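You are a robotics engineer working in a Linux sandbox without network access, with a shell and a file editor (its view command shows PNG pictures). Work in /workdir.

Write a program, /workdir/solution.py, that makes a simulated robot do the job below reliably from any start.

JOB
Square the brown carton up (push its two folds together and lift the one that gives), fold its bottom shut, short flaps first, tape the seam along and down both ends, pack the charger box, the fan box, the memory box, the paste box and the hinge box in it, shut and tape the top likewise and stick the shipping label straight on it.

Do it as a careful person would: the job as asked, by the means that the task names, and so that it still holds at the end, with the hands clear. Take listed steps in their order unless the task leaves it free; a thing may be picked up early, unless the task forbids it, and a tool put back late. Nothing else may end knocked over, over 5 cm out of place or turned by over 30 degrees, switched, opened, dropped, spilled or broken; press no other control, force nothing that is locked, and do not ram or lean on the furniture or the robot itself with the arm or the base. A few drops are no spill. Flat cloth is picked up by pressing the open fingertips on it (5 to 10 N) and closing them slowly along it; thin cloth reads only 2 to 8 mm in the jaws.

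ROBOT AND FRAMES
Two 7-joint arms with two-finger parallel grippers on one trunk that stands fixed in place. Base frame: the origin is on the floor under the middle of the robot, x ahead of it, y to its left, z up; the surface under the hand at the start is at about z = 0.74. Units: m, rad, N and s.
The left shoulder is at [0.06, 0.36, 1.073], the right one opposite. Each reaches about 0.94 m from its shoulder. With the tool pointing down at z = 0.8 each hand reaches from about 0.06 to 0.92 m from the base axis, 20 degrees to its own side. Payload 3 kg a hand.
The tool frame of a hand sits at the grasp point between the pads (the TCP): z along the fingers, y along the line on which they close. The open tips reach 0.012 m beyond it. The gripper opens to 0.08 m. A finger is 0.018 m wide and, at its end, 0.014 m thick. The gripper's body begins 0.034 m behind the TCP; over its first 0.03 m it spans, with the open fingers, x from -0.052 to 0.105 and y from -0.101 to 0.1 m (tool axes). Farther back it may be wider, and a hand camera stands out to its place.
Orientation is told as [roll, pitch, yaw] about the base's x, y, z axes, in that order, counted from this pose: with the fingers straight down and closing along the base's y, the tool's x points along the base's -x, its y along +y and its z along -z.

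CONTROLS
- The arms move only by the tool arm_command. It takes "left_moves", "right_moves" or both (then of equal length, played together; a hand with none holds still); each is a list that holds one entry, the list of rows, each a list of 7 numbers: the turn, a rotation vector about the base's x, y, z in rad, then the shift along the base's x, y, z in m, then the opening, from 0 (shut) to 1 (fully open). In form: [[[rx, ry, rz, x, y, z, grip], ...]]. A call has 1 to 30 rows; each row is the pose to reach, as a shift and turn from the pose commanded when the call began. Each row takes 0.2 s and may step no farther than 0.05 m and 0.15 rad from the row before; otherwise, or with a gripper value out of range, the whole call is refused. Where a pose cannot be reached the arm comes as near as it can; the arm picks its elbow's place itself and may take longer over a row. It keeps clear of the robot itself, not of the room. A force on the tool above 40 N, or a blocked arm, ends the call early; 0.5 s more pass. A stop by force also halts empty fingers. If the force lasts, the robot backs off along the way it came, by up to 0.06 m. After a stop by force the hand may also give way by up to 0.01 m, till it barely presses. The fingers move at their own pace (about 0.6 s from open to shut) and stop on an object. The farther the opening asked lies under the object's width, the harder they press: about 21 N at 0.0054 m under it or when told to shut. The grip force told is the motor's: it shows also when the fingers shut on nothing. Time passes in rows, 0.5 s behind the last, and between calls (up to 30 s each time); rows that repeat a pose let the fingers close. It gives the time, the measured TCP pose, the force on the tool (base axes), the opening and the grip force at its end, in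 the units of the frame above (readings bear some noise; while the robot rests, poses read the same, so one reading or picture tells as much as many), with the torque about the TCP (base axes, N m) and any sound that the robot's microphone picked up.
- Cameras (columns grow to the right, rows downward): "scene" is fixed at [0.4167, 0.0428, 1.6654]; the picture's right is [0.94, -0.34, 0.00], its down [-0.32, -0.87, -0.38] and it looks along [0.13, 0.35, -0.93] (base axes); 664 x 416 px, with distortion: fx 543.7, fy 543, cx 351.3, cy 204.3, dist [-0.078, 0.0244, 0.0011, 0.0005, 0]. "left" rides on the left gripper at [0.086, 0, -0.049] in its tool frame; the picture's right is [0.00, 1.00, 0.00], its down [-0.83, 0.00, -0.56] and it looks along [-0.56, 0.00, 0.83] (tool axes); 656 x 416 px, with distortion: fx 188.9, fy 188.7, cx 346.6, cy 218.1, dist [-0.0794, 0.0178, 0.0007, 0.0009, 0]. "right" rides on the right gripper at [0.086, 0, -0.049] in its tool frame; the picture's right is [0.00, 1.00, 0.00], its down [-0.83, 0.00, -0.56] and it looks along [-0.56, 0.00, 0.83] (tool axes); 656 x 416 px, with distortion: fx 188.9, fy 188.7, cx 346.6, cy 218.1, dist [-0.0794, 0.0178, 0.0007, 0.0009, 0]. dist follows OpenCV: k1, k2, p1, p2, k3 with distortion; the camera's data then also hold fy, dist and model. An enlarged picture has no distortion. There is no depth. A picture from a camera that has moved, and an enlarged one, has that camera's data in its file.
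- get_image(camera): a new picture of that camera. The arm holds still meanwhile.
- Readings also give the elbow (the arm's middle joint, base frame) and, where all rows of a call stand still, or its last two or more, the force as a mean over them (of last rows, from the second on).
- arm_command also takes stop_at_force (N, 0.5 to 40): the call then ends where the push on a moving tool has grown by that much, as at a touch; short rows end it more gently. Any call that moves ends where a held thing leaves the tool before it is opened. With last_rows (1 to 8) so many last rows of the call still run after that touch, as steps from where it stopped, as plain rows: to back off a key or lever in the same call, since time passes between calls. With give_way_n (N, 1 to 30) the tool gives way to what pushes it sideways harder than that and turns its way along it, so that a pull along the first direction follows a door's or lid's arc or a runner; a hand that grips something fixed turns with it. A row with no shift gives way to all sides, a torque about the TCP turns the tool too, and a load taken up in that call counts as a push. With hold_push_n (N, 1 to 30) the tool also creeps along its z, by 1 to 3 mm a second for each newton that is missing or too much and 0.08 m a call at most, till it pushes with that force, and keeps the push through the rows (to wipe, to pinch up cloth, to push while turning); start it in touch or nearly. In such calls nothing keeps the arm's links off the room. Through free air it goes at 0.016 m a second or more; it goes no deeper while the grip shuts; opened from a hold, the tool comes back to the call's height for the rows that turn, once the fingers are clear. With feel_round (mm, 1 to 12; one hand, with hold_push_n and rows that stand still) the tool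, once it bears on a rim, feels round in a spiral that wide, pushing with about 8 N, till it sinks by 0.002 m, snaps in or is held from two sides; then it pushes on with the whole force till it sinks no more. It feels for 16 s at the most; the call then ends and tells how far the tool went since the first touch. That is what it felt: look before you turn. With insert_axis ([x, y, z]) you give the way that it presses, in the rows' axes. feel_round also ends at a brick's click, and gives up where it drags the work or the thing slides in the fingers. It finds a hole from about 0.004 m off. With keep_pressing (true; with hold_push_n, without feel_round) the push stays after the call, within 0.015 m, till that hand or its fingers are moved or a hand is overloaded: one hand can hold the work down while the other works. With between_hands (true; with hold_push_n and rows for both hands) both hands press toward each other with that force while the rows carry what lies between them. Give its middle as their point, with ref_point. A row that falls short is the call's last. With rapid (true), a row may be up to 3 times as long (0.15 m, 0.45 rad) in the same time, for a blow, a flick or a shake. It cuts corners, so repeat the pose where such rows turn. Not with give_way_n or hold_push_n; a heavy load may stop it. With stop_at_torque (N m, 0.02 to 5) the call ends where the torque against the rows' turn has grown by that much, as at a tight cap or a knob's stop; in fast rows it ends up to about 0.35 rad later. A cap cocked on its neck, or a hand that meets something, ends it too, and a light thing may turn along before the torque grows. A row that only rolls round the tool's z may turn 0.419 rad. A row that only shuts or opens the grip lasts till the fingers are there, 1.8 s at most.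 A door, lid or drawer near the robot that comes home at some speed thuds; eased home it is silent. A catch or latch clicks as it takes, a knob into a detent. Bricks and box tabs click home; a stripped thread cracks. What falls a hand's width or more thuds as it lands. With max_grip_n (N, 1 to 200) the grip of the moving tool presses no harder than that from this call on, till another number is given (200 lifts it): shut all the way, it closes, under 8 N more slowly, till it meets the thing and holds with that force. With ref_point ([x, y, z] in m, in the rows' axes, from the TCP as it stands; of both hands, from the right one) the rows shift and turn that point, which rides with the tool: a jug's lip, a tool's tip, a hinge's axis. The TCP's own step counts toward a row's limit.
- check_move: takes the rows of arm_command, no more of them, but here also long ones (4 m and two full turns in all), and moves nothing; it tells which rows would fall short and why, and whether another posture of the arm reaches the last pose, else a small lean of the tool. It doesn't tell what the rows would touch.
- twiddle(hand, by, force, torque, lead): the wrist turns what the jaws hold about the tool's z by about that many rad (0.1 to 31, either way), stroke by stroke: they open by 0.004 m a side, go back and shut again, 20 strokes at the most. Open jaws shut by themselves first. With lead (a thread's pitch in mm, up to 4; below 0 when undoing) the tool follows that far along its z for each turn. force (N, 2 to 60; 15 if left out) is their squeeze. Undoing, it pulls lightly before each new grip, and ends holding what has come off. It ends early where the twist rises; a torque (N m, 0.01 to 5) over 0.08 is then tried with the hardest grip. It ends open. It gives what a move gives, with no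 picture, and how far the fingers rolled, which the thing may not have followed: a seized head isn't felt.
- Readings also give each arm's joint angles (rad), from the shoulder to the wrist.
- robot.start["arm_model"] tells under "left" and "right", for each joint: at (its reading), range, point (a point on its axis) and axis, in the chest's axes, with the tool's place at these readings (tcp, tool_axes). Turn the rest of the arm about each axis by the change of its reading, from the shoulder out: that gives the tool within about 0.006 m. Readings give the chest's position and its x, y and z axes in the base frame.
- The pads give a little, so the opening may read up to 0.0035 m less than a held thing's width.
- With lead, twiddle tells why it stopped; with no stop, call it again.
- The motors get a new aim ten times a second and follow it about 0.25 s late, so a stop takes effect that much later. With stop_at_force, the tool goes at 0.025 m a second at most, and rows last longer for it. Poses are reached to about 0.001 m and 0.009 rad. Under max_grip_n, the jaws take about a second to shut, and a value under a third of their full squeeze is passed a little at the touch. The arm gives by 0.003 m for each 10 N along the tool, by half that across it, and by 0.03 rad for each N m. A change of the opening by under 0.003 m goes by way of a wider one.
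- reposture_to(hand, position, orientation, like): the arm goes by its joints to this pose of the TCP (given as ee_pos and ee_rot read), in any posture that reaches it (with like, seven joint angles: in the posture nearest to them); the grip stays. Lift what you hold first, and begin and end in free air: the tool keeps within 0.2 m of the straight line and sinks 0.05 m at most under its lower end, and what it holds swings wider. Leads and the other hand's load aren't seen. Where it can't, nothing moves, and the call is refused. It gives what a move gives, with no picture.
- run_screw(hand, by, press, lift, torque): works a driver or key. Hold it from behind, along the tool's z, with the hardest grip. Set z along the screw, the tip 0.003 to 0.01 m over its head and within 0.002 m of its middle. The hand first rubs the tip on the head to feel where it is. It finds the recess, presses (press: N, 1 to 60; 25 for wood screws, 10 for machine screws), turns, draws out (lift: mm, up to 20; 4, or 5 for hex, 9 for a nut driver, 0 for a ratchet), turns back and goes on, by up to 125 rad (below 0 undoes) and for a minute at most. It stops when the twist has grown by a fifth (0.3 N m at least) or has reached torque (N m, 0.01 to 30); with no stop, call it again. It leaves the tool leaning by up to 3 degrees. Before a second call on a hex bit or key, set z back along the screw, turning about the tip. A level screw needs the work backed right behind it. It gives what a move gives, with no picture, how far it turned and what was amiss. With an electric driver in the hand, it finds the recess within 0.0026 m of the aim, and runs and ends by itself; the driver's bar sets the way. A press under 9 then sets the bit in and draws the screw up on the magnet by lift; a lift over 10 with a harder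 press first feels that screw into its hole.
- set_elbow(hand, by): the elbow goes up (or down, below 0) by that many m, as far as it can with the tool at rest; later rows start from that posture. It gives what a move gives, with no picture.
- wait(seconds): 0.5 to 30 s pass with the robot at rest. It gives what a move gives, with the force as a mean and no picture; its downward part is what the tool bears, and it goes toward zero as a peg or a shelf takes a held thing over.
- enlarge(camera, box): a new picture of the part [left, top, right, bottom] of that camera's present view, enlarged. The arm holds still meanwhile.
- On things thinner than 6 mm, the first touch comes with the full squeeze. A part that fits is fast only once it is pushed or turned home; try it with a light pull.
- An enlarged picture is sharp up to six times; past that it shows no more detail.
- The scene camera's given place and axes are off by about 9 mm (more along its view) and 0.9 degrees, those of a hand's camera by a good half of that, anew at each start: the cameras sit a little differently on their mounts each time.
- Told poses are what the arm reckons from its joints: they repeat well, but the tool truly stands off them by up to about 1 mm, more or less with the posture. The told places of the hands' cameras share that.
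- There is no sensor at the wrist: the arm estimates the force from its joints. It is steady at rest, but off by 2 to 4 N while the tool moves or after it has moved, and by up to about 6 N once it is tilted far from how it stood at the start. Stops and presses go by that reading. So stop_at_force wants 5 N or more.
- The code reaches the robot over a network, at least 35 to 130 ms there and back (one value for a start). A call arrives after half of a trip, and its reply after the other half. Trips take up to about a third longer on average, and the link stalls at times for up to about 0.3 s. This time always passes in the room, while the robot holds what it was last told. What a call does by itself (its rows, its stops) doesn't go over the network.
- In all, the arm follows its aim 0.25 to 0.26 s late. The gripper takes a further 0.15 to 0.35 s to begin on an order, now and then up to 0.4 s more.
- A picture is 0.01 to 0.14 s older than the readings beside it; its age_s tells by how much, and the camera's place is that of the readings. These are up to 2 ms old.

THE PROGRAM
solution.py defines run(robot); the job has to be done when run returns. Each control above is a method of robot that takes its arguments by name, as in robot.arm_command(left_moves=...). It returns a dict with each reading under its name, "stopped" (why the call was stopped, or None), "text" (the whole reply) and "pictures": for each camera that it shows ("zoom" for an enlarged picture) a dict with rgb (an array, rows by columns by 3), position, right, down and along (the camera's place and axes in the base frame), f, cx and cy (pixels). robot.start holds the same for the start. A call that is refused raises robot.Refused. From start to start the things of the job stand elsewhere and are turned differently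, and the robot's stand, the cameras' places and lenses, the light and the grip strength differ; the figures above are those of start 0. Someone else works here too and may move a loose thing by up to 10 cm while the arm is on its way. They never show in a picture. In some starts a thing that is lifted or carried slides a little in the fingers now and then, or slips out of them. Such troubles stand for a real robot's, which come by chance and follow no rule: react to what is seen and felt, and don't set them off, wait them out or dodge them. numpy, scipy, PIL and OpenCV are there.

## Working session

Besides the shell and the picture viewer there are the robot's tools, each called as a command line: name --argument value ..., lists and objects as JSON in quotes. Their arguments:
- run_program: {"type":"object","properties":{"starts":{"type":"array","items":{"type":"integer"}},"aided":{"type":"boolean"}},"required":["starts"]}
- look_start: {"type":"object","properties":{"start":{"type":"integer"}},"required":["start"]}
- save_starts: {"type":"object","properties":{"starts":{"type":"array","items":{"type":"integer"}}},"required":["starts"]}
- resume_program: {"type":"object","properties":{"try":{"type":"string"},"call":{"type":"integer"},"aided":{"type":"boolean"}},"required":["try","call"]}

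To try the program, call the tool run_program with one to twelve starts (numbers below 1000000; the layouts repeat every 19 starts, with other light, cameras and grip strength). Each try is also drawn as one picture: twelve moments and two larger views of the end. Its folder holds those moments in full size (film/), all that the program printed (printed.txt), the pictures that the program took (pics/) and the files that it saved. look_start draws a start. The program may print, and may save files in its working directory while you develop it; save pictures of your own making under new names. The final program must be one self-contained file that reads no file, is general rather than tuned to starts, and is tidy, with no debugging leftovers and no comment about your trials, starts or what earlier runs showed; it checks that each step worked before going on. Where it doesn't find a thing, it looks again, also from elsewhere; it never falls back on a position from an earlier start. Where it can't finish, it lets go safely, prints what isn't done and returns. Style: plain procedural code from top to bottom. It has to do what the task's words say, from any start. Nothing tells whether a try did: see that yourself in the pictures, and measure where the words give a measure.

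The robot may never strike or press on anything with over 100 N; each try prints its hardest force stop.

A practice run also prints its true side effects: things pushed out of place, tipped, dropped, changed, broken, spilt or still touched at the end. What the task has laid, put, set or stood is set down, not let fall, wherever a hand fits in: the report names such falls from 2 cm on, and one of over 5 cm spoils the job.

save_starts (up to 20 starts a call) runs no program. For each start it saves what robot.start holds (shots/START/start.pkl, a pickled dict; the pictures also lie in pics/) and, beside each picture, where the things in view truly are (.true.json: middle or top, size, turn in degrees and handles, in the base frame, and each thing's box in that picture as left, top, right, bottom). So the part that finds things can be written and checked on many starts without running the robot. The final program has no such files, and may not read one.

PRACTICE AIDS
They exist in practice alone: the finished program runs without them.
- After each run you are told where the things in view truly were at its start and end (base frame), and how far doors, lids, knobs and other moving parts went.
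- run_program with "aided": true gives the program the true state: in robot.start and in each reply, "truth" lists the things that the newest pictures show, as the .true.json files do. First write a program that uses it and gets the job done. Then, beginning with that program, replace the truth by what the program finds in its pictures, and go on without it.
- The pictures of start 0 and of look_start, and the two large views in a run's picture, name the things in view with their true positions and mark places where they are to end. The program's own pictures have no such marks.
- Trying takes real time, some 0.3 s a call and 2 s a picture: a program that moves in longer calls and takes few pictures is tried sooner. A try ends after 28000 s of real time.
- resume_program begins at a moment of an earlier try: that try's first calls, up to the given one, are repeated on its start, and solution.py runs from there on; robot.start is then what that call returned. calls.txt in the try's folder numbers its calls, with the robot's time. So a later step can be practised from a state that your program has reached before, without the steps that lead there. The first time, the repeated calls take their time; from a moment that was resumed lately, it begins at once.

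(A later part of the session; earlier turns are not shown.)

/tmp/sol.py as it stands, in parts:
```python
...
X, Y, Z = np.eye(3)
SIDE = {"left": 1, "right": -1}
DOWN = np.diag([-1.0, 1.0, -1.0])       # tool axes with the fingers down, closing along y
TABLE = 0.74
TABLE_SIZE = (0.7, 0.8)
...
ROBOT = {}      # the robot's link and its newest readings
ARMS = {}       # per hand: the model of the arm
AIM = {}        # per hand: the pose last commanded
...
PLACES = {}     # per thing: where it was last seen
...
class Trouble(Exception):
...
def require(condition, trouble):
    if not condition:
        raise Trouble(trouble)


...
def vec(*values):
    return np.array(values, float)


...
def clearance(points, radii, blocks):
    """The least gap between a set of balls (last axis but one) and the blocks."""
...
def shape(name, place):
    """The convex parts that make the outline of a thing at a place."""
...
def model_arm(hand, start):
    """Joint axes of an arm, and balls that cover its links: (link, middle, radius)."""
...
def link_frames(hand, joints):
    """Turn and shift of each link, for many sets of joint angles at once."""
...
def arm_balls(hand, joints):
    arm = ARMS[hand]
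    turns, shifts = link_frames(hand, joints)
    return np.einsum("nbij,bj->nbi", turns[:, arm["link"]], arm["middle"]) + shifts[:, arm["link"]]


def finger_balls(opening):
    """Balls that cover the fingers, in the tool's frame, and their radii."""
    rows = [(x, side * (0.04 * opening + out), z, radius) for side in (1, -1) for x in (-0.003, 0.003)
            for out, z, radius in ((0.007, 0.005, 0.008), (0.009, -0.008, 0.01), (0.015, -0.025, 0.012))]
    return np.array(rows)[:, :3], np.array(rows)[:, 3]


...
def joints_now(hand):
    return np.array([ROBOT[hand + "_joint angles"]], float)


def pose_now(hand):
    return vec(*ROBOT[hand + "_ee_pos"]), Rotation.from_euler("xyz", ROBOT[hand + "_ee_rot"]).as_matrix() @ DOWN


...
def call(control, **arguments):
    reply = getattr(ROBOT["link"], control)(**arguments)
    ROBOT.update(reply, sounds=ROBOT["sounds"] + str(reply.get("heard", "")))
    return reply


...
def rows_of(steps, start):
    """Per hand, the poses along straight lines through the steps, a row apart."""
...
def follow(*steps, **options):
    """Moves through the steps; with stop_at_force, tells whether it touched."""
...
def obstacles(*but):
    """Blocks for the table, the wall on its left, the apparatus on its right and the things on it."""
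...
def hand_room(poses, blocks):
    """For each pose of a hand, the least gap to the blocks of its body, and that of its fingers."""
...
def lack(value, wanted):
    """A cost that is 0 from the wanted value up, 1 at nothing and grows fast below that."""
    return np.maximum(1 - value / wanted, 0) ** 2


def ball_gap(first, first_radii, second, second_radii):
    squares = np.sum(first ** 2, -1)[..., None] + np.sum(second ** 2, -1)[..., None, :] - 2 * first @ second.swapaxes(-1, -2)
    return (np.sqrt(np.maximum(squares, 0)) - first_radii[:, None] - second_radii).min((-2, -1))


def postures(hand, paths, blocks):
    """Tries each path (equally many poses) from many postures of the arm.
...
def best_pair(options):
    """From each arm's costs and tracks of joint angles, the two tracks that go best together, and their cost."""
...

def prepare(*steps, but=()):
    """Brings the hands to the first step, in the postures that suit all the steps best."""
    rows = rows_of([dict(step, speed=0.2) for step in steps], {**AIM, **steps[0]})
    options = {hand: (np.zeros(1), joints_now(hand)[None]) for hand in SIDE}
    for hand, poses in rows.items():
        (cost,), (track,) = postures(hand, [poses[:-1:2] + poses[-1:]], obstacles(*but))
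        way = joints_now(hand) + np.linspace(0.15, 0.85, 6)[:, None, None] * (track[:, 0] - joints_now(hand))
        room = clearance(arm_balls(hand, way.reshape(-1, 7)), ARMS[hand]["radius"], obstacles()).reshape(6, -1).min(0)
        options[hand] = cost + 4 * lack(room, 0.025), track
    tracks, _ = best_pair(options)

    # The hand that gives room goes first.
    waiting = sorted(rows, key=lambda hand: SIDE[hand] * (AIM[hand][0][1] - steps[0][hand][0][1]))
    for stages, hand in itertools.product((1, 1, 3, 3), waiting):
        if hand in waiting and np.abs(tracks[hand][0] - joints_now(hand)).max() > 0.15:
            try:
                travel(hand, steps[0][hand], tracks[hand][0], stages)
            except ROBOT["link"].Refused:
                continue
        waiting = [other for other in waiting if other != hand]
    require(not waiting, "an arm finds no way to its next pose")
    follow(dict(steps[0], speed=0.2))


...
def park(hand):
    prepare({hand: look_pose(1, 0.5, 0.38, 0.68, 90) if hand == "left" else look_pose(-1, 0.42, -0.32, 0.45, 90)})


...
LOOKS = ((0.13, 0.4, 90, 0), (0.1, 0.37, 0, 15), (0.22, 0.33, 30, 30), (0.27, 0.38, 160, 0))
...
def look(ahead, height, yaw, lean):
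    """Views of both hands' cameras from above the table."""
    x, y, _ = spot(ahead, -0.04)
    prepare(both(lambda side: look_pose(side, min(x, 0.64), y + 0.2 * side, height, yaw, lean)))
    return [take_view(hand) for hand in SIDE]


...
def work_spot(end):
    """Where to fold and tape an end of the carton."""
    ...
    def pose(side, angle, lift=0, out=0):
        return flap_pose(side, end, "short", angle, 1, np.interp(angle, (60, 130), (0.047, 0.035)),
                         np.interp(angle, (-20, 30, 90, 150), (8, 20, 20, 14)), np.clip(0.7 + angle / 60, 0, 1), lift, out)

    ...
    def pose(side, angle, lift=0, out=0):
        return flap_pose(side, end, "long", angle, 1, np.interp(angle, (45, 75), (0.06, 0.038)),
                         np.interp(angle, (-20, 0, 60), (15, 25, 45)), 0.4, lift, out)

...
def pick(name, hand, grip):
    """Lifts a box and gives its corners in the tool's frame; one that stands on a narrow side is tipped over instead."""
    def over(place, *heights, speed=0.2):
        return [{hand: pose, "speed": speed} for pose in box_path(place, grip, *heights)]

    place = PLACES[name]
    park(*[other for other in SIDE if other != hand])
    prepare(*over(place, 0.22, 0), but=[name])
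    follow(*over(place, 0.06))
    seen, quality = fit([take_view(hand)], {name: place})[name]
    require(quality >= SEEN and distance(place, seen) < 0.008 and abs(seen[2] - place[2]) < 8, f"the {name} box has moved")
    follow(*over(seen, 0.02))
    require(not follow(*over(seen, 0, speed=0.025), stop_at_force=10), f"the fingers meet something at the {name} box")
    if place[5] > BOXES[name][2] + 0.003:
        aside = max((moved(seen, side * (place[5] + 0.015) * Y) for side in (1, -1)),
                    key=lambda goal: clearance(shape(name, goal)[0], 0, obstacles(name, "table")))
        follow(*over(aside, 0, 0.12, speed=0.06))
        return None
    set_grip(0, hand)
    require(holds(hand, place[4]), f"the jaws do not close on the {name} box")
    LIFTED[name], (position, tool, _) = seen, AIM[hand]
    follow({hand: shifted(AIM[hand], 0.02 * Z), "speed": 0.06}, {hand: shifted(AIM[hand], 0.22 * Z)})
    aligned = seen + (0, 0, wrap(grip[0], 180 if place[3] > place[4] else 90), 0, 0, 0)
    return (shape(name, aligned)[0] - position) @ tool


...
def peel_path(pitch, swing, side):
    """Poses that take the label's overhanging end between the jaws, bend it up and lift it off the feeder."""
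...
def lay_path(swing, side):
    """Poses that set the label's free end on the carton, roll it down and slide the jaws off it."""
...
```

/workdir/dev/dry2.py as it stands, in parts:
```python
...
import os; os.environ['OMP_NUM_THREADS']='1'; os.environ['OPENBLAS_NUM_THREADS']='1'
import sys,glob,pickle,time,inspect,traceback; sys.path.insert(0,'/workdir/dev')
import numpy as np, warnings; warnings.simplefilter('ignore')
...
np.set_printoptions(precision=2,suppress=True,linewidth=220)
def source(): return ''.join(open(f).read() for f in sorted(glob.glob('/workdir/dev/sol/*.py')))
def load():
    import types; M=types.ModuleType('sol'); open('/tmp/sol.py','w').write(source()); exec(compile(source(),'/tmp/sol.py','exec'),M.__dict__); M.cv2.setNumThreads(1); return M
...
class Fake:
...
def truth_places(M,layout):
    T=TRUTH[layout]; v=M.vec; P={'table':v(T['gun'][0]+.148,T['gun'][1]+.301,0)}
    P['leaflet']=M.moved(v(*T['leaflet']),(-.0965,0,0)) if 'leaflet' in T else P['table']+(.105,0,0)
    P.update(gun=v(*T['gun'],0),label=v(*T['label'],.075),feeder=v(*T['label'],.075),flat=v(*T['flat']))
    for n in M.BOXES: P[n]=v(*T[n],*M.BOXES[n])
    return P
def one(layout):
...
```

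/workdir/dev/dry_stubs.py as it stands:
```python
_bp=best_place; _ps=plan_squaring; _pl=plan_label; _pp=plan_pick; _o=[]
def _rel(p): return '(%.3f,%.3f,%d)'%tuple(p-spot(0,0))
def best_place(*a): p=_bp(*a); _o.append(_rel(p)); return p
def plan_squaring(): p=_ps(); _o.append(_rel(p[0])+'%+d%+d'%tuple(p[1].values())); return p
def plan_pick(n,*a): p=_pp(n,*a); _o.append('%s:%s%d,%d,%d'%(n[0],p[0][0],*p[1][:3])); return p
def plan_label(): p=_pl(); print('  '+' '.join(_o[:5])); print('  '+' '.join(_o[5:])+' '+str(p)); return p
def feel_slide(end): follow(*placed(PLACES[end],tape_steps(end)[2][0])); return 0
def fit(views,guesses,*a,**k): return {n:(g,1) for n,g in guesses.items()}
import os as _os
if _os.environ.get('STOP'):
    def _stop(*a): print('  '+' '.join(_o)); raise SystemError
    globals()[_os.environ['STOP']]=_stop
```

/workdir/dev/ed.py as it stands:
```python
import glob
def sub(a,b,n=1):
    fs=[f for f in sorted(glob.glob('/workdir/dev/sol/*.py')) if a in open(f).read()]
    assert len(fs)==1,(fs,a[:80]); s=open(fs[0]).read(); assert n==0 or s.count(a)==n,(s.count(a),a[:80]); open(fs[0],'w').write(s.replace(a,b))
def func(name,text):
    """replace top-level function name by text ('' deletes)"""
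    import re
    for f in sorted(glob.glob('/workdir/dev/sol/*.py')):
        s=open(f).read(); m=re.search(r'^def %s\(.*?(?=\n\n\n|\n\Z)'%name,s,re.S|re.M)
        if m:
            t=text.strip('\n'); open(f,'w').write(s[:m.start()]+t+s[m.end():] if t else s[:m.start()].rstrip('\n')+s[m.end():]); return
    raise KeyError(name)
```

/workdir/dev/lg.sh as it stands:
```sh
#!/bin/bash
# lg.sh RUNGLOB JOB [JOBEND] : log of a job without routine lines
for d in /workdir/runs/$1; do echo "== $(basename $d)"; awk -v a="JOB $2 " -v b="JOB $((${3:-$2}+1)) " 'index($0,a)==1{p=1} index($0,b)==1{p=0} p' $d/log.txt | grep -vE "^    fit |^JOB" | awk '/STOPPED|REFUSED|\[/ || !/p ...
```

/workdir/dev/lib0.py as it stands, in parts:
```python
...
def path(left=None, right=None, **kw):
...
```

```bash
cd /workdir && cat > /tmp/e.py <<'E'
import sys; sys.path.insert(0,'/workdir/dev')
from ed import *
sub('''SIDE = {"left": 1, "right": -1}
''','''SIDE = {"left": 1, "right": -1}
OTHER = {"left": "right", "right": "left"}
''')
import glob
for f in glob.glob('/workdir/dev/sol/*.py'):
    s=open(f).read(); open(f,'w').write(s.replace('park(*[other for other in SIDE if other != hand])','park(OTHER[hand])'))
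sub('''def finger_balls(opening):''','''def tool_poses(hand, joints):
    turns, shifts = link_frames(hand, joints)
    return turns[:, 7] @ ARMS[hand]["tcp"] + shifts[:, 7], turns[:, 7] @ ARMS[hand]["tool_axes"].T


def finger_balls(opening):''')
func('travel','''
def swerve(positions):
    """How far ways of the tool (last axis but one) sink under their lower end, and stray from the straight line."""
    first, last = positions[..., :1, :], positions[..., -1:, :]
    line = first + np.linspace(0, 1, positions.shape[-2])[:, None] * (last - first)
    return (np.minimum(first, last) - positions)[..., 2].max(-1), np.linalg.norm(positions - line, axis=-1).max(-1)


def way_costs(hand, ways):
    """For ways of joint angles, a cost that grows as the arm nears things or the robot, or the tool swerves."""
    arm, other, blocks = ARMS[hand], OTHER[hand], obstacles()
    moving, outer = arm["link"] > 0, arm["link"] >= 5
    balls, positions = arm_balls(hand, ways.reshape(-1, 7)), tool_poses(hand, ways.reshape(-1, 7))[0]
    gaps = [clearance(balls[:, moving], arm["radius"][moving], blocks), clearance(positions[:, None], 0.03, blocks),
            ball_gap(balls[:, outer], arm["radius"][outer], arm["middle"][~moving], arm["radius"][~moving] + 0.01),
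            ball_gap(balls, arm["radius"], arm_balls(other, joints_now(other)), ARMS[other]["radius"])]
    sink, stray = swerve(positions.reshape(len(ways), -1, 3))
    return (lack(np.array(gaps), 0.03).reshape(4, len(ways), -1).sum((0, 2))
            + lack(0.06 - sink, 0.03) + lack(0.22 - stray, 0.07))


def route(hand, goal):
    """Joint angles along a way to the goal, bowed as far as it takes to make it a good one."""
    shares, chance = np.linspace(0, 1, 17)[:, None], np.random.default_rng(0)
    straight, bows = joints_now(hand) + shares * (goal - joints_now(hand)), np.zeros((1, 7))
    for spread in (0.6, 0.4, 0.3, 0.2, 0.1, 0):
        ways = np.clip(straight + 4 * shares * (1 - shares) * bows[:, None], *(ARMS[hand]["range"] + (0.05, -0.05)).T)
        costs = way_costs(hand, ways) + 0.5 * np.linalg.norm(bows, axis=1)
        if costs.min() < 0.5:
            break
        bows = bows[costs.argmin()] + spread * np.vstack([np.zeros(7), chance.normal(size=(60, 7))])
    return ways[costs.argmin()]


def travel(hand, way, pose, insist):
    """Takes an arm along a way of joint angles to a pose; in halves if the way is bent, or refused and insisted on."""
    positions, tools = tool_poses(hand, way)
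    sink, stray = swerve(positions)
    if sink < 0.04 and stray < 0.18 and np.abs(way - np.linspace(way[0], way[-1], len(way))).max() < 0.1:
        try:
            reply = call("reposture_to", hand=hand, position=pose[0].tolist(), like=way[-1].tolist(),
                         orientation=Rotation.from_matrix(pose[1] @ DOWN).as_euler("xyz").tolist())
            AIM[hand] = (*(pose_now(hand) if reply["stopped"] else pose[:2]), AIM[hand][2])
            require(not reply["stopped"], reply["stopped"])
            return True
        except ROBOT["link"].Refused:
            if len(way) == 2 or not insist:
                return False
    half = len(way) // 2
    return travel(hand, way[:half + 1], (positions[half], tools[half]), insist) and travel(hand, way[half:], pose, insist)
''')
func('prepare','''
def prepare(*steps, but=()):
    """Brings the hands to the first step, in the postures that suit all the steps best."""
    rows = rows_of([dict(step, speed=0.2) for step in steps], {**AIM, **steps[0]})
    options = {hand: (np.zeros(1), joints_now(hand)[None]) for hand in SIDE}
    for hand, poses in rows.items():
        (cost,), (track,) = postures(hand, [poses[:-1:2] + poses[-1:]], obstacles(*but))
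        ways = np.linspace(joints_now(hand), track[:, 0], 9, axis=1)
        options[hand] = cost + np.minimum(way_costs(hand, ways), 3), track
    tracks, _ = best_pair(options)

    # The hand that gives room goes first.
    waiting = sorted((hand for hand in rows if np.abs(tracks[hand][0] - joints_now(hand)).max() > 0.15),
                     key=lambda hand: SIDE[hand] * (AIM[hand][0][1] - steps[0][hand][0][1]))
    for insist in (False, True, True):
        waiting = [hand for hand in waiting if not travel(hand, route(hand, tracks[hand][0]), steps[0][hand], insist)]
    require(not waiting, "an arm finds no way to its next pose")
    follow(dict(steps[0], speed=0.2))
''')
E
python3 /tmp/e.py; cat >> dev/dry_stubs.py <<'E'
_route=route
def route(hand,goal):
    import sys as _s
    w=_route(hand,goal); st=np.linspace(joints_now(hand),goal[None],17,axis=1); c0=way_costs(hand,st)[0]
    if c0>=.5 and _os.environ.get('ROUTE'):
        f=_s._getframe(); n=[]
        while f and len(n)<5: n.append(f.f_code.co_name); f=f.f_back
        print('  route %s %s %.1f -> %.1f bow %.2f sink %.3f stray %.2f'%(hand[0],n[3:],c0,way_costs(hand,w[None])[0],np.linalg.norm(w[8]-st[0,8]),*swerve(tool_poses(hand,st[0])[0])))
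    return w
E
time ROUTE=1 HIDE=put_in python3 dev/dry2.py 0,8
```

```text
== 0: 306 calls, 732 s sim, cpu 81
  take_gun:: r.hand/gun -7
  lay_gun:: r.hand/gun -25
  take_label:: l.q5 54
  (0.050,-0.060,-12)-1+1 (0.115,-0.100,12) (0.085,-0.055,0) (0.085,-0.030,90) m:l180,8,0
  p:l225,8,0 c:l0,8,0 f:l90,8,0 h:l0,8,0 (0.140,-0.060,12) ('left', 50, 0, -1)
== 8: 309 calls, 727 s sim, cpu 82
  look:~: l.hand/wall -1
  take_gun:: r.hand/gun -7
  lay_gun:: r.hand/gun -25
  move_carton:top~: arms 30
  route l ['survey', 'succeeds'] 1.8 -> 1.0 bow 0.23 sink 0.000 stray 0.01
  route r ['open_for_packing', 'succeeds'] 0.7 -> 0.0 bow 0.96 sink 0.000 stray 0.03
  (0.080,0.000,0)+1+1 (0.115,-0.025,12) (0.085,-0.030,0) (0.085,-0.030,90) m:l0,8,0
  p:l0,8,0 c:l0,8,0 f:l180,8,0 h:r0,8,0 (0.140,-0.025,12) ('left', 40, 40, -1)
  route l ['stick_label', 'succeeds'] 2.6 -> 0.1 bow 0.53 sink 0.000 stray 0.12
real	1m22.133s
user	2m36.633s
sys	0m4.848s
```

```bash
cd /workdir && cat > dev/dry3.py <<'E'
"""dry run of one job from a recorded state: dry3.py RUNGLOB JOB [v]"""
import sys; sys.path.insert(0,'/workdir/dev')
from dry2 import *
import copy
def job(d):
    j=int(sys.argv[2]); D=pickle.load(open(d+'/dev.pkl','rb'))
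    if j not in D['states']: return ''
    s=D['states'][j]; M=load(); R=Fake(M,int(d.split('start')[-1])%19,'v' in sys.argv[3:])
    for h in M.SIDE: M.model_arm(h,D['start'])
    for k in ('PLACES','CAMERAS','AIM','ROBOT','LIFTED','TAPED'): getattr(M,k).update(s.get(k,{}))
    M.ROBOT['link']=R; R.q={h:M.joints_now(h) for h in M.SIDE}; R.cmd={h:M.AIM[h][:2] for h in M.SIDE}; R.g={h:M.AIM[h][2] for h in M.SIDE}
    M.take_view=lambda *a,**k:None; M.locate=lambda *a,**k:True; M.shows=lambda *a,**k:0; M.print=lambda *a:R.out.append(str(a[0])[:150])
    exec(open('/workdir/dev/dry_stubs.py').read(),M.__dict__)
    jobs=[(M.survey,),(M.square_up,),(M.fold_shut,'bottom'),(M.tape_shut,'bottom'),(M.open_for_packing,),*[(M.pack,n) for n in M.PACKING],(M.fold_shut,'top'),(M.tape_shut,'top'),(M.stick_label,)]
    try: jobs[j][0](*jobs[j][1:])
    except SystemError: pass
    except Exception: R.out.append(traceback.format_exc()[-900:])
    o=['  %s: %s'%(k,' '.join('%s %.0f'%(n,v*1000) for n,v in W.items())) for k,W in R.W.items() if W and not any(x in k for x in os.environ.get('HIDE','@').split(','))]
    return '\n'.join(['== %s: %d calls'%(os.path.basename(d),R.n)]+o+[x for x in R.out if x.strip()])
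if __name__=='__main__':
    with Pool(2) as P: print('\n'.join(x for x in P.map(job,sorted(glob.glob('/workdir/runs/'+sys.argv[1])),1) if x))
E
ROUTE=1 python3 dev/dry3.py '050*' 12 v | grep -v "look \|park "
```

```text
== 050_start19: 29 calls
  take_label::1512~: l.q6 50 l.q4 63
   ('left', 30, 40, 1)
  route l ['stick_label', 'job'] 99.2 -> 0.0 bow 1.77 sink 0.247 stray 0.37
   take_label left q [ 0.64 -0.33 -0.78  2.64  0.37  0.07 -0.04]
   take_label left q [ 0.95 -0.22 -1.04  2.76  0.62 -0.37 -0.18]
   take_label left q [ 1.21 -0.05 -1.22  2.86  0.9  -0.53 -0.41]
   take_label left q [ 1.64  0.49 -1.32  2.96  1.56 -0.53 -1.15]
   take_label left q [ 1.8   0.85 -1.25  2.97  1.94 -0.4  -1.67]
   take_label left q [ 1.92  1.28 -1.09  2.96  2.35  0.02 -2.29]
   stick_label left q [ 2.31  1.48 -1.62  2.5   0.49  1.01 -0.79]
   stick_label left q [ 1.93  0.65 -1.66  2.4   0.81  0.98  0.03]
== 050_start20: 22 calls
   ('left', 40, 40, 1)
   take_label left q [-0.39 -0.34  0.37  2.89 -1.92  0.64  0.51]
   stick_label left q [ 0.85  0.04 -0.01  2.31 -1.    1.41  0.31]
   stick_label left q [ 0.43  0.05 -0.    2.33 -0.    0.76  0.63]
== 050_start23: 22 calls
   ('left', 40, 40, 1)
   take_label left q [ 0.07 -0.17 -0.09  2.74 -1.94  0.75  0.45]
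   stick_label left q [ 0.82  0.17 -0.01  2.14 -1.02  1.4   0.26]
   stick_label left q [ 0.43  0.19  0.    2.14 -0.    0.81  0.63]
== 050_start24: 22 calls
   ('right', 50, 40, 1)
   take_label right q [ 1.13  0.92  0.13  1.2  -1.34  0.34 -2.61]
   stick_label right q [ 1.59  0.23 -0.6   2.09  2.43  0.28 -0.33]
   stick_label right q [ 0.97  0.53 -0.07  1.62  0.04  1.    0.58]
== 050_start25: 22 calls
   ('right', 50, 20, -1)
   take_label right q [ 1.01  1.08  0.53  0.95 -1.32  1.    0.3 ]
   stick_label right q [ 0.34  0.22  0.46  2.1  -2.    0.19  0.73]
   stick_label right q [ 0.77  0.52  0.07  1.64 -0.04  0.99  0.64]
== 050_start27: 25 calls
   ('left', 50, 20, -1)
  route l ['stick_label', 'job'] 12.2 -> 0.0 bow 0.60 sink 0.129 stray 0.22
   take_label left q [ 0.72  0.   -0.77  2.29  0.7   1.29  0.  ]
   take_label left q [ 1.21  0.3  -1.32  2.37  1.28  1.07 -0.08]
   take_label left q [ 1.57  0.56 -1.63  2.53  1.77  0.78 -0.17]
   take_label left q [ 1.81  0.78 -1.72  2.76  2.17  0.42 -0.26]
   stick_label left q [ 2.75  0.38 -2.04  2.55 -0.87  0.77 -2.97]
   stick_label left q [ 0.44  0.05  0.    2.33 -0.    0.76  0.65]
```

```bash
cd /workdir && W=160 dev/lg.sh 050_start27 12 | tail -14; python3 - <<'E'
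import pickle,numpy as np
s=pickle.load(open('/workdir/shots/0/start.pkl','rb')); print(np.array(s['arm_model']['left']['range']).T,np.array(s['arm_model']['right']['range']).T)
E
grep -h "stick_label\|take_label\|plan_label" runs/04[0-9]*/log.txt | grep -v "look:\|park:\| mv " | cut -c1-130 | sed 's/prepare:[0-9]*<//' | head -60
```

```text
  REFUSED reposture_to left stick_label:7 it found no way there; nothing moved
#410 t869 rp stick_label:7 l q(2.1,0.6,-2.1,2.5,0.6,1.0,-1.0) dq0.52
  REFUSED reposture_to left stick_label:7 it found no way there; nothing moved
#411 t870 rp stick_label:7 l q(2.0,0.3,-1.7,2.2,-0.0,1.4,-1.6) dq0.28
#412 t872 rp stick_label:7 l q(2.0,-0.0,-1.4,2.2,-0.6,1.4,-2.3) dq0.26
#413 t874 rp stick_label:7 l q(1.7,-0.2,-0.9,2.5,-1.3,1.2,-2.7) dq0.08
#415 t882 mv stick_label:8 |l e(0,0,3) F(-3,3,12) o0.3
#416 t888 mv stick_label:8 |l F(0,-1,1) o10.1
#417 t894 rp stick_label:15 l q(0.5,0.1,-0.1,2.3,0.0,0.8,0.6) dq0.09
#419 t901 mv stick_label:16 |l F(0,1,1) o24.2
#420 t904 mv stick_label:16 |l F(0,0,0) o24.2
    locate True label (0.4896,0.1363,12.8) ERR(1,-1) -0.2  
    END 12 btf=90 bw=90 ftf=90 ltf=90 lw=90 rtf=90 rw=90
RETURNED job 12
[[-2.86234 -1.72788 -2.86234  0.10472 -2.86234 -0.57596 -3.64774]
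 [ 2.86234  1.72788  2.86234  3.03687  2.86234  3.12414  2.07694]] [[-2.86234 -1.72788 -2.86234  0.10472 -2.86234 -0.57596 -3.64774]
 [ 2.86234  1.72788  2.86234  3.03687  2.86234  3.12414  2.07694]]
JOB 12 stick_label () at call 358
    plan_label ['right', 40, 40, 1] (cpu 1.6)
#369 t805 rp take_label:7<stick_label:5 r q(1.2,0.9,0.0,1.2,-1.7,0.2,-2.4) dq0.03
TROUBLE find<take_label the label is not to be seen
JOB 12 stick_label () at call 364
    plan_label ['left', 40, 20, 1] (cpu 1.5)
#375 t808 rp take_label:7<stick_label:5 l q(-0.2,-0.1,-0.0,2.6,-2.4,0.3,0.8) dq0.01
#381 t822 rp stick_label:7 l q(0.5,0.0,0.2,2.3,-1.2,1.0,0.3) dq0.20
#385 t837 rp stick_label:15 l q(0.4,0.2,0.0,2.1,0.0,0.8,0.6) dq0.00
JOB 12 stick_label () at call 451
    plan_label ['right', 50, 40, 1] (cpu 1.6)
#462 t937 rp take_label:7<stick_label:5 r q(1.1,0.9,0.1,1.2,-1.4,0.3,-2.6) dq0.01
  REFUSED reposture_to right stick_label:7 it found no way there; nothing moved
  REFUSED reposture_to right stick_label:7 it found no way there; nothing moved
#468 t951 rp stick_label:7 r q(0.9,0.6,0.3,1.7,-0.2,0.3,-1.9) dq0.16
#469 t954 rp stick_label:7 r q(0.9,0.4,0.2,1.9,1.2,0.3,-1.3) dq0.14
#470 t958 rp stick_label:7 r q(0.9,0.2,0.1,2.1,2.2,0.3,-0.3) dq0.04
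#474 t974 rp stick_label:15 r q(0.9,0.5,-0.0,1.6,0.0,1.0,0.5) dq0.02
JOB 12 stick_label () at call 366
    plan_label ['left', 40, 40, 1] (cpu 1.4)
#377 t815 rp take_label:7<stick_label:5 l q(-0.2,-0.2,-0.1,2.8,-2.4,0.6,0.6) dq0.05
#383 t829 rp stick_label:7 l q(0.7,0.0,0.2,2.3,-0.9,1.5,0.4) dq0.17
#387 t844 rp stick_label:15 l q(0.3,-0.0,0.0,2.4,0.0,0.7,0.8) dq0.05
```

```bash
cd /workdir && cat > dev/x_label.py <<'E'
import sys; sys.path.insert(0,'/workdir/dev')
from dry2 import *
import itertools
def one(L):
    M=load(); R=Fake(M,L,False); M.ROBOT.update(R.start,link=R,sounds='')
    for h in M.SIDE: M.model_arm(h,R.start); M.AIM[h]=(*M.pose_now(h),1.)
    M.PLACES.update(truth_places(M,L)); M.take_view=lambda *a,**k:None
    for n in ('flat',*M.BOXES): del M.PLACES[n]
    M.look(*M.LOOKS[1]); M.PLACES['top']=M.vec(*M.work_spot('top'),0,80,80,78,78)
    blocks=M.obstacles('label'); turns=list(itertools.product(range(-60,81,10),(-1,1))); plans=[]
    for hand in M.SIDE:
        lc,lq=M.postures(hand,[M.lay_path(*c)[:8:2] for c in turns],blocks)
        for pitch in (30,40,50):
            paths=[M.peel_path(pitch,*c) for c in turns]; pc,pq=M.postures(hand,[p[::2] for p in paths],blocks)
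            for i,((swing,side),path) in enumerate(zip(turns,paths)):
                h1=8*M.lack(M.hand_room(path,blocks)[0].min(),.015); h2=8*M.lack(M.hand_room(M.lay_path(swing,side),blocks)[0].min(),.01)
                plans.append((lc[i].min()+pc[i].min()+h1+h2+.01*abs(swing)+.1*abs(pitch-40),hand[0],pitch,swing,side,pc[i].min(),lc[i].min(),h1,h2,pq[i,pc[i].argmin(),2],lq[i,lc[i].argmin(),0]))
    plans.sort(key=lambda p:p[0]); o=['== %d label %s top %s'%(L,M.PLACES['label'][:3],M.PLACES['top'][:3])]
    for p in plans[:2]+[next(p for p in plans if p[1]!=plans[0][1])]: o.append('  %.1f %s %d %d %+d  %.1f %.1f %.1f %.1f '%p[:9]+' '.join('%.1f'%x for x in p[9])+' | '+' '.join('%.1f'%x for x in p[10]))
    return '\n'.join(o)
if __name__=='__main__':
    with Pool(2) as P: print('\n'.join(P.map(one,range(19),1)))
E
time python3 dev/x_label.py
```

```text
== 0 label [ 0.42  0.53 15.  ] top [ 0.49  0.18 12.  ]
  5.5 l 50 0 -1  4.1 0.4 0.0 0.0 -0.6 0.0 0.2 2.8 2.8 0.4 -1.4 | 0.3 -0.4 0.1 2.8 -1.6 0.4 -2.7
  6.1 l 40 0 -1  5.7 0.4 0.0 0.0 -0.3 -0.0 -0.3 2.9 2.8 0.6 -1.5 | 0.3 -0.4 0.1 2.8 -1.6 0.4 -2.7
  108.3 r 50 50 +1  100.0 0.6 0.9 5.4 1.1 1.5 0.3 0.6 -0.0 -0.0 1.9 | 1.0 0.3 -0.0 1.9 2.4 0.3 -0.4
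== 1 label [0.52 0.44 0.  ] top [ 0.49  0.11 12.  ]
  1.0 l 40 30 +1  0.5 0.2 0.0 0.0 -0.1 0.1 0.0 2.7 -2.4 0.8 1.0 | 0.8 -0.1 -0.0 2.4 -1.1 1.2 0.3
  1.4 l 40 30 -1  0.7 0.4 0.0 0.0 -0.5 0.2 0.5 2.7 -2.4 0.8 -2.2 | 0.8 -0.1 -0.0 2.4 -1.1 1.2 -2.8
  3.1 r 40 30 -1  1.8 1.0 0.0 0.0 1.4 1.5 -0.7 0.8 -0.2 0.2 -0.1 | 0.1 0.3 0.7 2.0 -2.4 0.1 1.1
== 2 label [  0.49   0.44 -25.  ] top [ 0.49  0.11 12.  ]
  7.6 l 50 20 -1  6.0 0.4 0.0 0.0 1.4 0.6 -1.4 2.8 2.6 0.6 -1.0 | 0.8 -0.2 -0.0 2.6 -1.2 1.0 -2.8
  11.5 l 50 50 +1  1.7 0.3 2.7 5.4 -0.6 0.1 0.5 2.8 -2.5 0.9 0.6 | 0.9 0.1 -0.0 2.2 -0.9 1.6 0.3
  12.8 r 50 50 +1  2.7 0.5 2.7 5.4 1.5 1.5 -0.8 0.8 -0.2 0.2 -2.7 | 0.9 0.2 0.0 2.1 2.3 0.4 -0.4
== 3 label [  0.53   0.42 -13.  ] top [ 0.54  0.08 12.  ]
  2.0 l 40 40 +1  0.5 0.3 0.0 0.7 -0.1 0.2 0.0 2.8 -2.5 0.9 0.9 | 0.8 0.2 -0.0 2.1 -1.0 1.4 0.3
  2.7 l 50 40 +1  0.3 0.3 0.0 0.7 -0.1 0.1 0.0 2.7 -2.3 0.7 0.6 | 0.8 0.2 -0.0 2.1 -1.0 1.4 0.3
  3.5 r 40 40 +1  1.9 0.5 0.0 0.7 1.3 1.4 -0.6 0.8 -0.7 0.2 -2.7 | 0.8 0.2 -0.0 2.0 2.3 0.2 -0.4
== 4 label [0.57 0.44 0.  ] top [ 0.54  0.08 12.  ]
  1.0 l 40 30 +1  0.4 0.3 0.0 0.0 -0.0 0.2 -0.0 2.6 -2.4 0.7 0.9 | 0.8 0.1 -0.0 2.3 -1.1 1.2 0.3
  1.3 l 40 30 -1  0.5 0.5 0.0 0.0 0.0 0.2 -0.1 2.6 -2.4 0.7 -2.2 | 0.8 0.1 -0.0 2.3 -1.1 1.2 -2.9
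  152.3 r 30 70 +1  94.5 0.5 20.5 35.2 1.3 1.5 -0.6 0.7 2.9 0.4 -0.2 | 0.6 0.3 -0.0 2.1 2.0 0.9 -0.2
== 5 label [ 0.41  0.46 -2.  ] top [ 0.45  0.13 18.  ]
  5.2 r 50 40 +1  2.5 0.6 0.0 0.7 1.1 1.2 0.0 1.0 -1.4 0.2 -2.5 | 1.1 0.2 -0.1 2.1 2.5 0.2 -0.5
  7.6 r 40 40 +1  5.9 0.6 0.0 0.7 1.2 1.2 -0.0 1.0 -1.7 0.4 -2.3 | 1.1 0.2 -0.1 2.1 2.5 0.2 -0.5
  38.1 l 50 30 +1  36.6 0.2 0.0 0.0 2.2 0.1 -2.4 3.0 -2.5 0.6 0.9 | 0.9 -0.2 -0.0 2.5 -1.0 1.3 0.4
== 6 label [ 0.45  0.43 -9.  ] top [ 0.49  0.11 12.  ]
  4.2 r 50 40 +1  1.3 0.8 0.0 0.7 1.1 1.2 0.0 1.0 -1.4 0.3 -2.4 | 1.5 0.3 -0.6 2.1 2.5 0.3 -0.3
  4.3 r 50 30 -1  1.9 1.0 0.0 0.0 1.2 1.2 -0.0 1.0 -1.1 0.5 0.4 | 0.2 0.3 0.7 2.0 -2.4 0.1 1.1
  6.8 l 50 30 +1  5.1 0.2 0.2 0.0 -0.4 -0.0 0.2 2.9 -2.6 0.6 0.8 | 0.8 -0.1 -0.0 2.5 -1.1 1.2 0.3
== 7 label [  0.42   0.42 -10.  ] top [ 0.49  0.11 12.  ]
  6.7 r 50 40 +1  3.8 0.8 0.0 0.7 1.2 1.1 -0.0 1.2 -1.5 0.3 -2.3 | 1.5 0.3 -0.6 2.1 2.5 0.3 -0.3
  9.2 r 40 50 +1  2.2 0.5 0.6 5.4 1.2 1.1 -0.0 1.2 -2.1 0.4 -1.8 | 0.9 0.2 0.0 2.1 2.3 0.4 -0.4
  29.9 l 30 50 +1  22.3 0.3 0.4 5.4 2.1 1.6 -0.6 2.7 2.6 -0.0 -2.2 | 0.9 0.1 -0.0 2.2 -0.9 1.6 0.3
== 8 label [  0.55   0.44 -13.  ] top [ 0.49  0.11 12.  ]
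  3.6 l 50 40 +1  0.3 0.3 0.9 0.7 -0.1 0.2 0.0 2.6 -2.4 0.7 0.6 | 0.8 0.0 -0.0 2.3 -1.0 1.4 0.3
  4.2 l 40 10 -1  3.7 0.4 0.0 0.0 1.1 0.6 -1.2 2.7 2.7 0.8 -0.9 | 0.7 -0.3 -0.1 2.6 -1.3 0.8 -2.8
  177.7 r 40 40 +1  173.4 0.8 2.4 0.7 1.5 1.5 -0.9 0.8 0.1 0.2 -3.1 | 1.5 0.3 -0.6 2.1 2.5 0.3 -0.3
== 9 label [ 0.54  0.49 -6.  ] top [ 0.49  0.13 12.  ]
  1.7 l 40 40 +1  0.4 0.3 0.0 0.7 -0.2 0.2 -0.0 2.7 -2.5 0.8 0.9 | 0.8 -0.0 -0.0 2.4 -1.0 1.4 0.3
  2.7 l 50 40 +1  0.3 0.3 0.0 0.7 -0.2 0.2 -0.0 2.6 -2.3 0.7 0.6 | 0.8 -0.0 -0.0 2.4 -1.0 1.4 0.3
  779.9 r 30 60 -1  696.5 1.3 4.8 75.6 1.3 1.7 -1.5 0.6 0.3 -0.2 0.2 | 1.3 0.3 -0.5 2.1 2.2 0.7 -3.4
== 10 label [0.44 0.45 4.  ] top [ 0.49  0.11 12.  ]
  3.2 r 40 40 +1  1.3 0.8 0.0 0.7 1.1 1.2 0.0 1.0 -1.8 0.2 -2.3 | 1.5 0.3 -0.6 2.1 2.5 0.3 -0.3
  3.4 r 50 30 -1  1.1 1.0 0.0 0.0 1.2 1.2 -0.1 1.0 -1.0 0.2 0.2 | 0.2 0.3 0.7 2.0 -2.4 0.1 1.1
  8.0 l 30 40 +1  5.7 0.3 0.0 0.7 2.0 1.6 -0.7 2.7 2.5 0.1 -2.0 | 0.8 0.0 -0.0 2.3 -1.0 1.4 0.3
== 11 label [  0.59   0.51 -14.  ] top [ 0.54  0.13 12.  ]
  4.7 l 50 20 -1  3.0 0.4 0.0 0.0 1.1 0.9 -1.2 2.5 2.5 0.6 -0.6 | 0.7 -0.1 -0.0 2.5 -1.2 0.9 -2.8
  5.0 l 40 20 -1  4.3 0.4 0.1 0.0 1.0 0.8 -1.2 2.5 2.7 0.8 -0.9 | 0.7 -0.1 -0.0 2.5 -1.2 0.9 -2.8
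  1110.1 r 30 50 +1  1098.7 0.5 4.0 5.4 1.3 1.7 -1.2 0.6 -0.1 0.2 -2.9 | 0.8 0.3 0.0 2.0 2.2 0.4 -0.3
== 12 label [0.43 0.46 6.  ] top [ 0.48  0.13 12.  ]
  3.3 r 40 40 +1  1.3 1.0 0.0 0.7 1.1 1.2 0.0 0.9 -1.8 0.2 -2.3 | 1.6 0.3 -0.6 2.0 2.5 0.2 -0.3
  3.5 r 50 30 -1  1.2 1.0 0.0 0.0 1.2 1.2 -0.1 1.0 -0.9 0.2 0.2 | 0.2 0.3 0.7 2.0 -2.4 0.1 1.0
  6.9 l 50 0 -1  5.5 0.4 0.0 0.0 -0.5 -0.0 0.2 2.9 2.8 0.4 -1.4 | 0.5 -0.4 -0.0 2.7 -1.5 0.5 -2.7
== 13 label [ 0.48  0.46 -2.  ] top [ 0.49  0.11 12.  ]
  3.7 r 40 30 -1  2.4 1.0 0.0 0.0 1.5 1.5 -0.7 0.8 -0.2 0.3 0.0 | 0.2 0.3 0.7 2.0 -2.4 0.1 1.1
  3.8 r 40 40 +1  1.9 0.8 0.0 0.7 1.4 1.4 -0.7 0.8 -0.5 0.1 -2.9 | 1.5 0.3 -0.6 2.1 2.5 0.3 -0.3
  3.9 l 40 30 -1  3.2 0.4 0.0 0.0 -0.6 0.1 0.4 2.9 -2.6 0.8 -2.1 | 0.8 -0.1 -0.0 2.4 -1.1 1.2 -2.8
== 14 label [0.52 0.49 0.  ] top [ 0.49  0.13 12.  ]
  0.9 l 40 30 +1  0.4 0.2 0.0 0.0 -0.3 0.2 0.1 2.7 -2.6 0.7 1.0 | 0.8 -0.1 -0.0 2.5 -1.1 1.2 0.3
  1.2 l 40 30 -1  0.5 0.4 0.0 0.0 -0.1 0.2 -0.1 2.7 -2.6 0.7 -2.1 | 0.8 -0.1 -0.0 2.5 -1.1 1.2 -2.8
  329.5 r 40 30 +1  328.1 1.1 0.0 0.0 1.2 1.4 -0.1 0.6 -1.0 0.4 -3.0 | 0.2 0.3 0.7 2.0 -2.4 0.1 -2.1
== 15 label [0.53 0.41 6.  ] top [ 0.49  0.11 12.  ]
  0.7 l 40 20 +1  0.3 0.2 0.0 0.0 -0.0 0.1 0.0 2.7 -2.4 0.7 1.0 | 0.8 -0.2 -0.0 2.6 -1.2 1.0 0.3
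  1.0 l 40 30 +1  0.4 0.2 0.0 0.0 0.1 0.2 -0.0 2.7 -2.1 0.8 0.9 | 0.8 -0.1 -0.0 2.4 -1.1 1.2 0.3
  1.7 r 40 10 -1  1.1 0.5 0.0 0.0 1.2 1.2 -0.1 0.9 -1.0 0.6 0.2 | 0.9 0.2 -0.0 2.1 -1.6 0.3 0.4
== 16 label [0.47 0.49 0.  ] top [ 0.48  0.13 12.  ]
  2.3 l 40 30 +1  1.7 0.2 0.0 0.0 -0.7 0.1 0.5 2.9 -2.7 0.8 1.0 | 0.8 -0.1 -0.0 2.5 -1.1 1.2 0.3
  2.5 l 40 30 -1  1.8 0.4 0.0 0.0 -0.7 0.1 0.5 2.9 -2.7 0.8 -2.1 | 0.8 -0.1 -0.0 2.5 -1.1 1.2 -2.8
  90.6 r 40 30 -1  89.3 1.0 0.0 0.0 1.5 1.5 -0.7 0.7 -0.1 0.3 -0.1 | 0.2 0.3 0.7 2.0 -2.4 0.1 1.0
== 17 label [0.6  0.43 0.  ] top [ 0.57  0.08 12.  ]
  1.0 l 40 30 +1  0.4 0.3 0.0 0.0 0.0 0.3 -0.1 2.5 -2.3 0.7 0.9 | 0.8 0.1 -0.0 2.2 -1.1 1.2 0.3
  1.3 l 40 30 -1  0.5 0.5 0.0 0.0 0.0 0.3 -0.1 2.5 -2.3 0.7 -2.3 | 0.8 0.1 -0.0 2.2 -1.1 1.2 -2.9
  107.9 r 40 50 +1  100.9 0.5 0.6 5.4 1.1 1.5 -0.1 0.6 0.3 -0.2 2.0 | 0.7 0.3 0.0 2.0 2.1 0.5 -0.2
== 18 label [0.51 0.45 2.  ] top [ 0.49  0.11 12.  ]
  1.4 l 40 30 +1  0.9 0.2 0.0 0.0 -0.6 0.1 0.5 2.8 -2.4 0.8 0.9 | 0.8 -0.1 -0.0 2.5 -1.1 1.2 0.3
  1.7 l 40 30 -1  0.9 0.4 0.0 0.0 -0.6 0.1 0.5 2.8 -2.4 0.8 -2.2 | 0.8 -0.1 -0.0 2.5 -1.1 1.2 -2.8
  3.2 r 40 30 -1  1.8 1.0 0.0 0.0 1.4 1.5 -0.7 0.8 -0.1 0.2 -0.1 | 0.2 0.3 0.7 2.0 -2.4 0.1 1.1
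real	3m42.202s
user	6m36.576s
sys	0m18.992s
```

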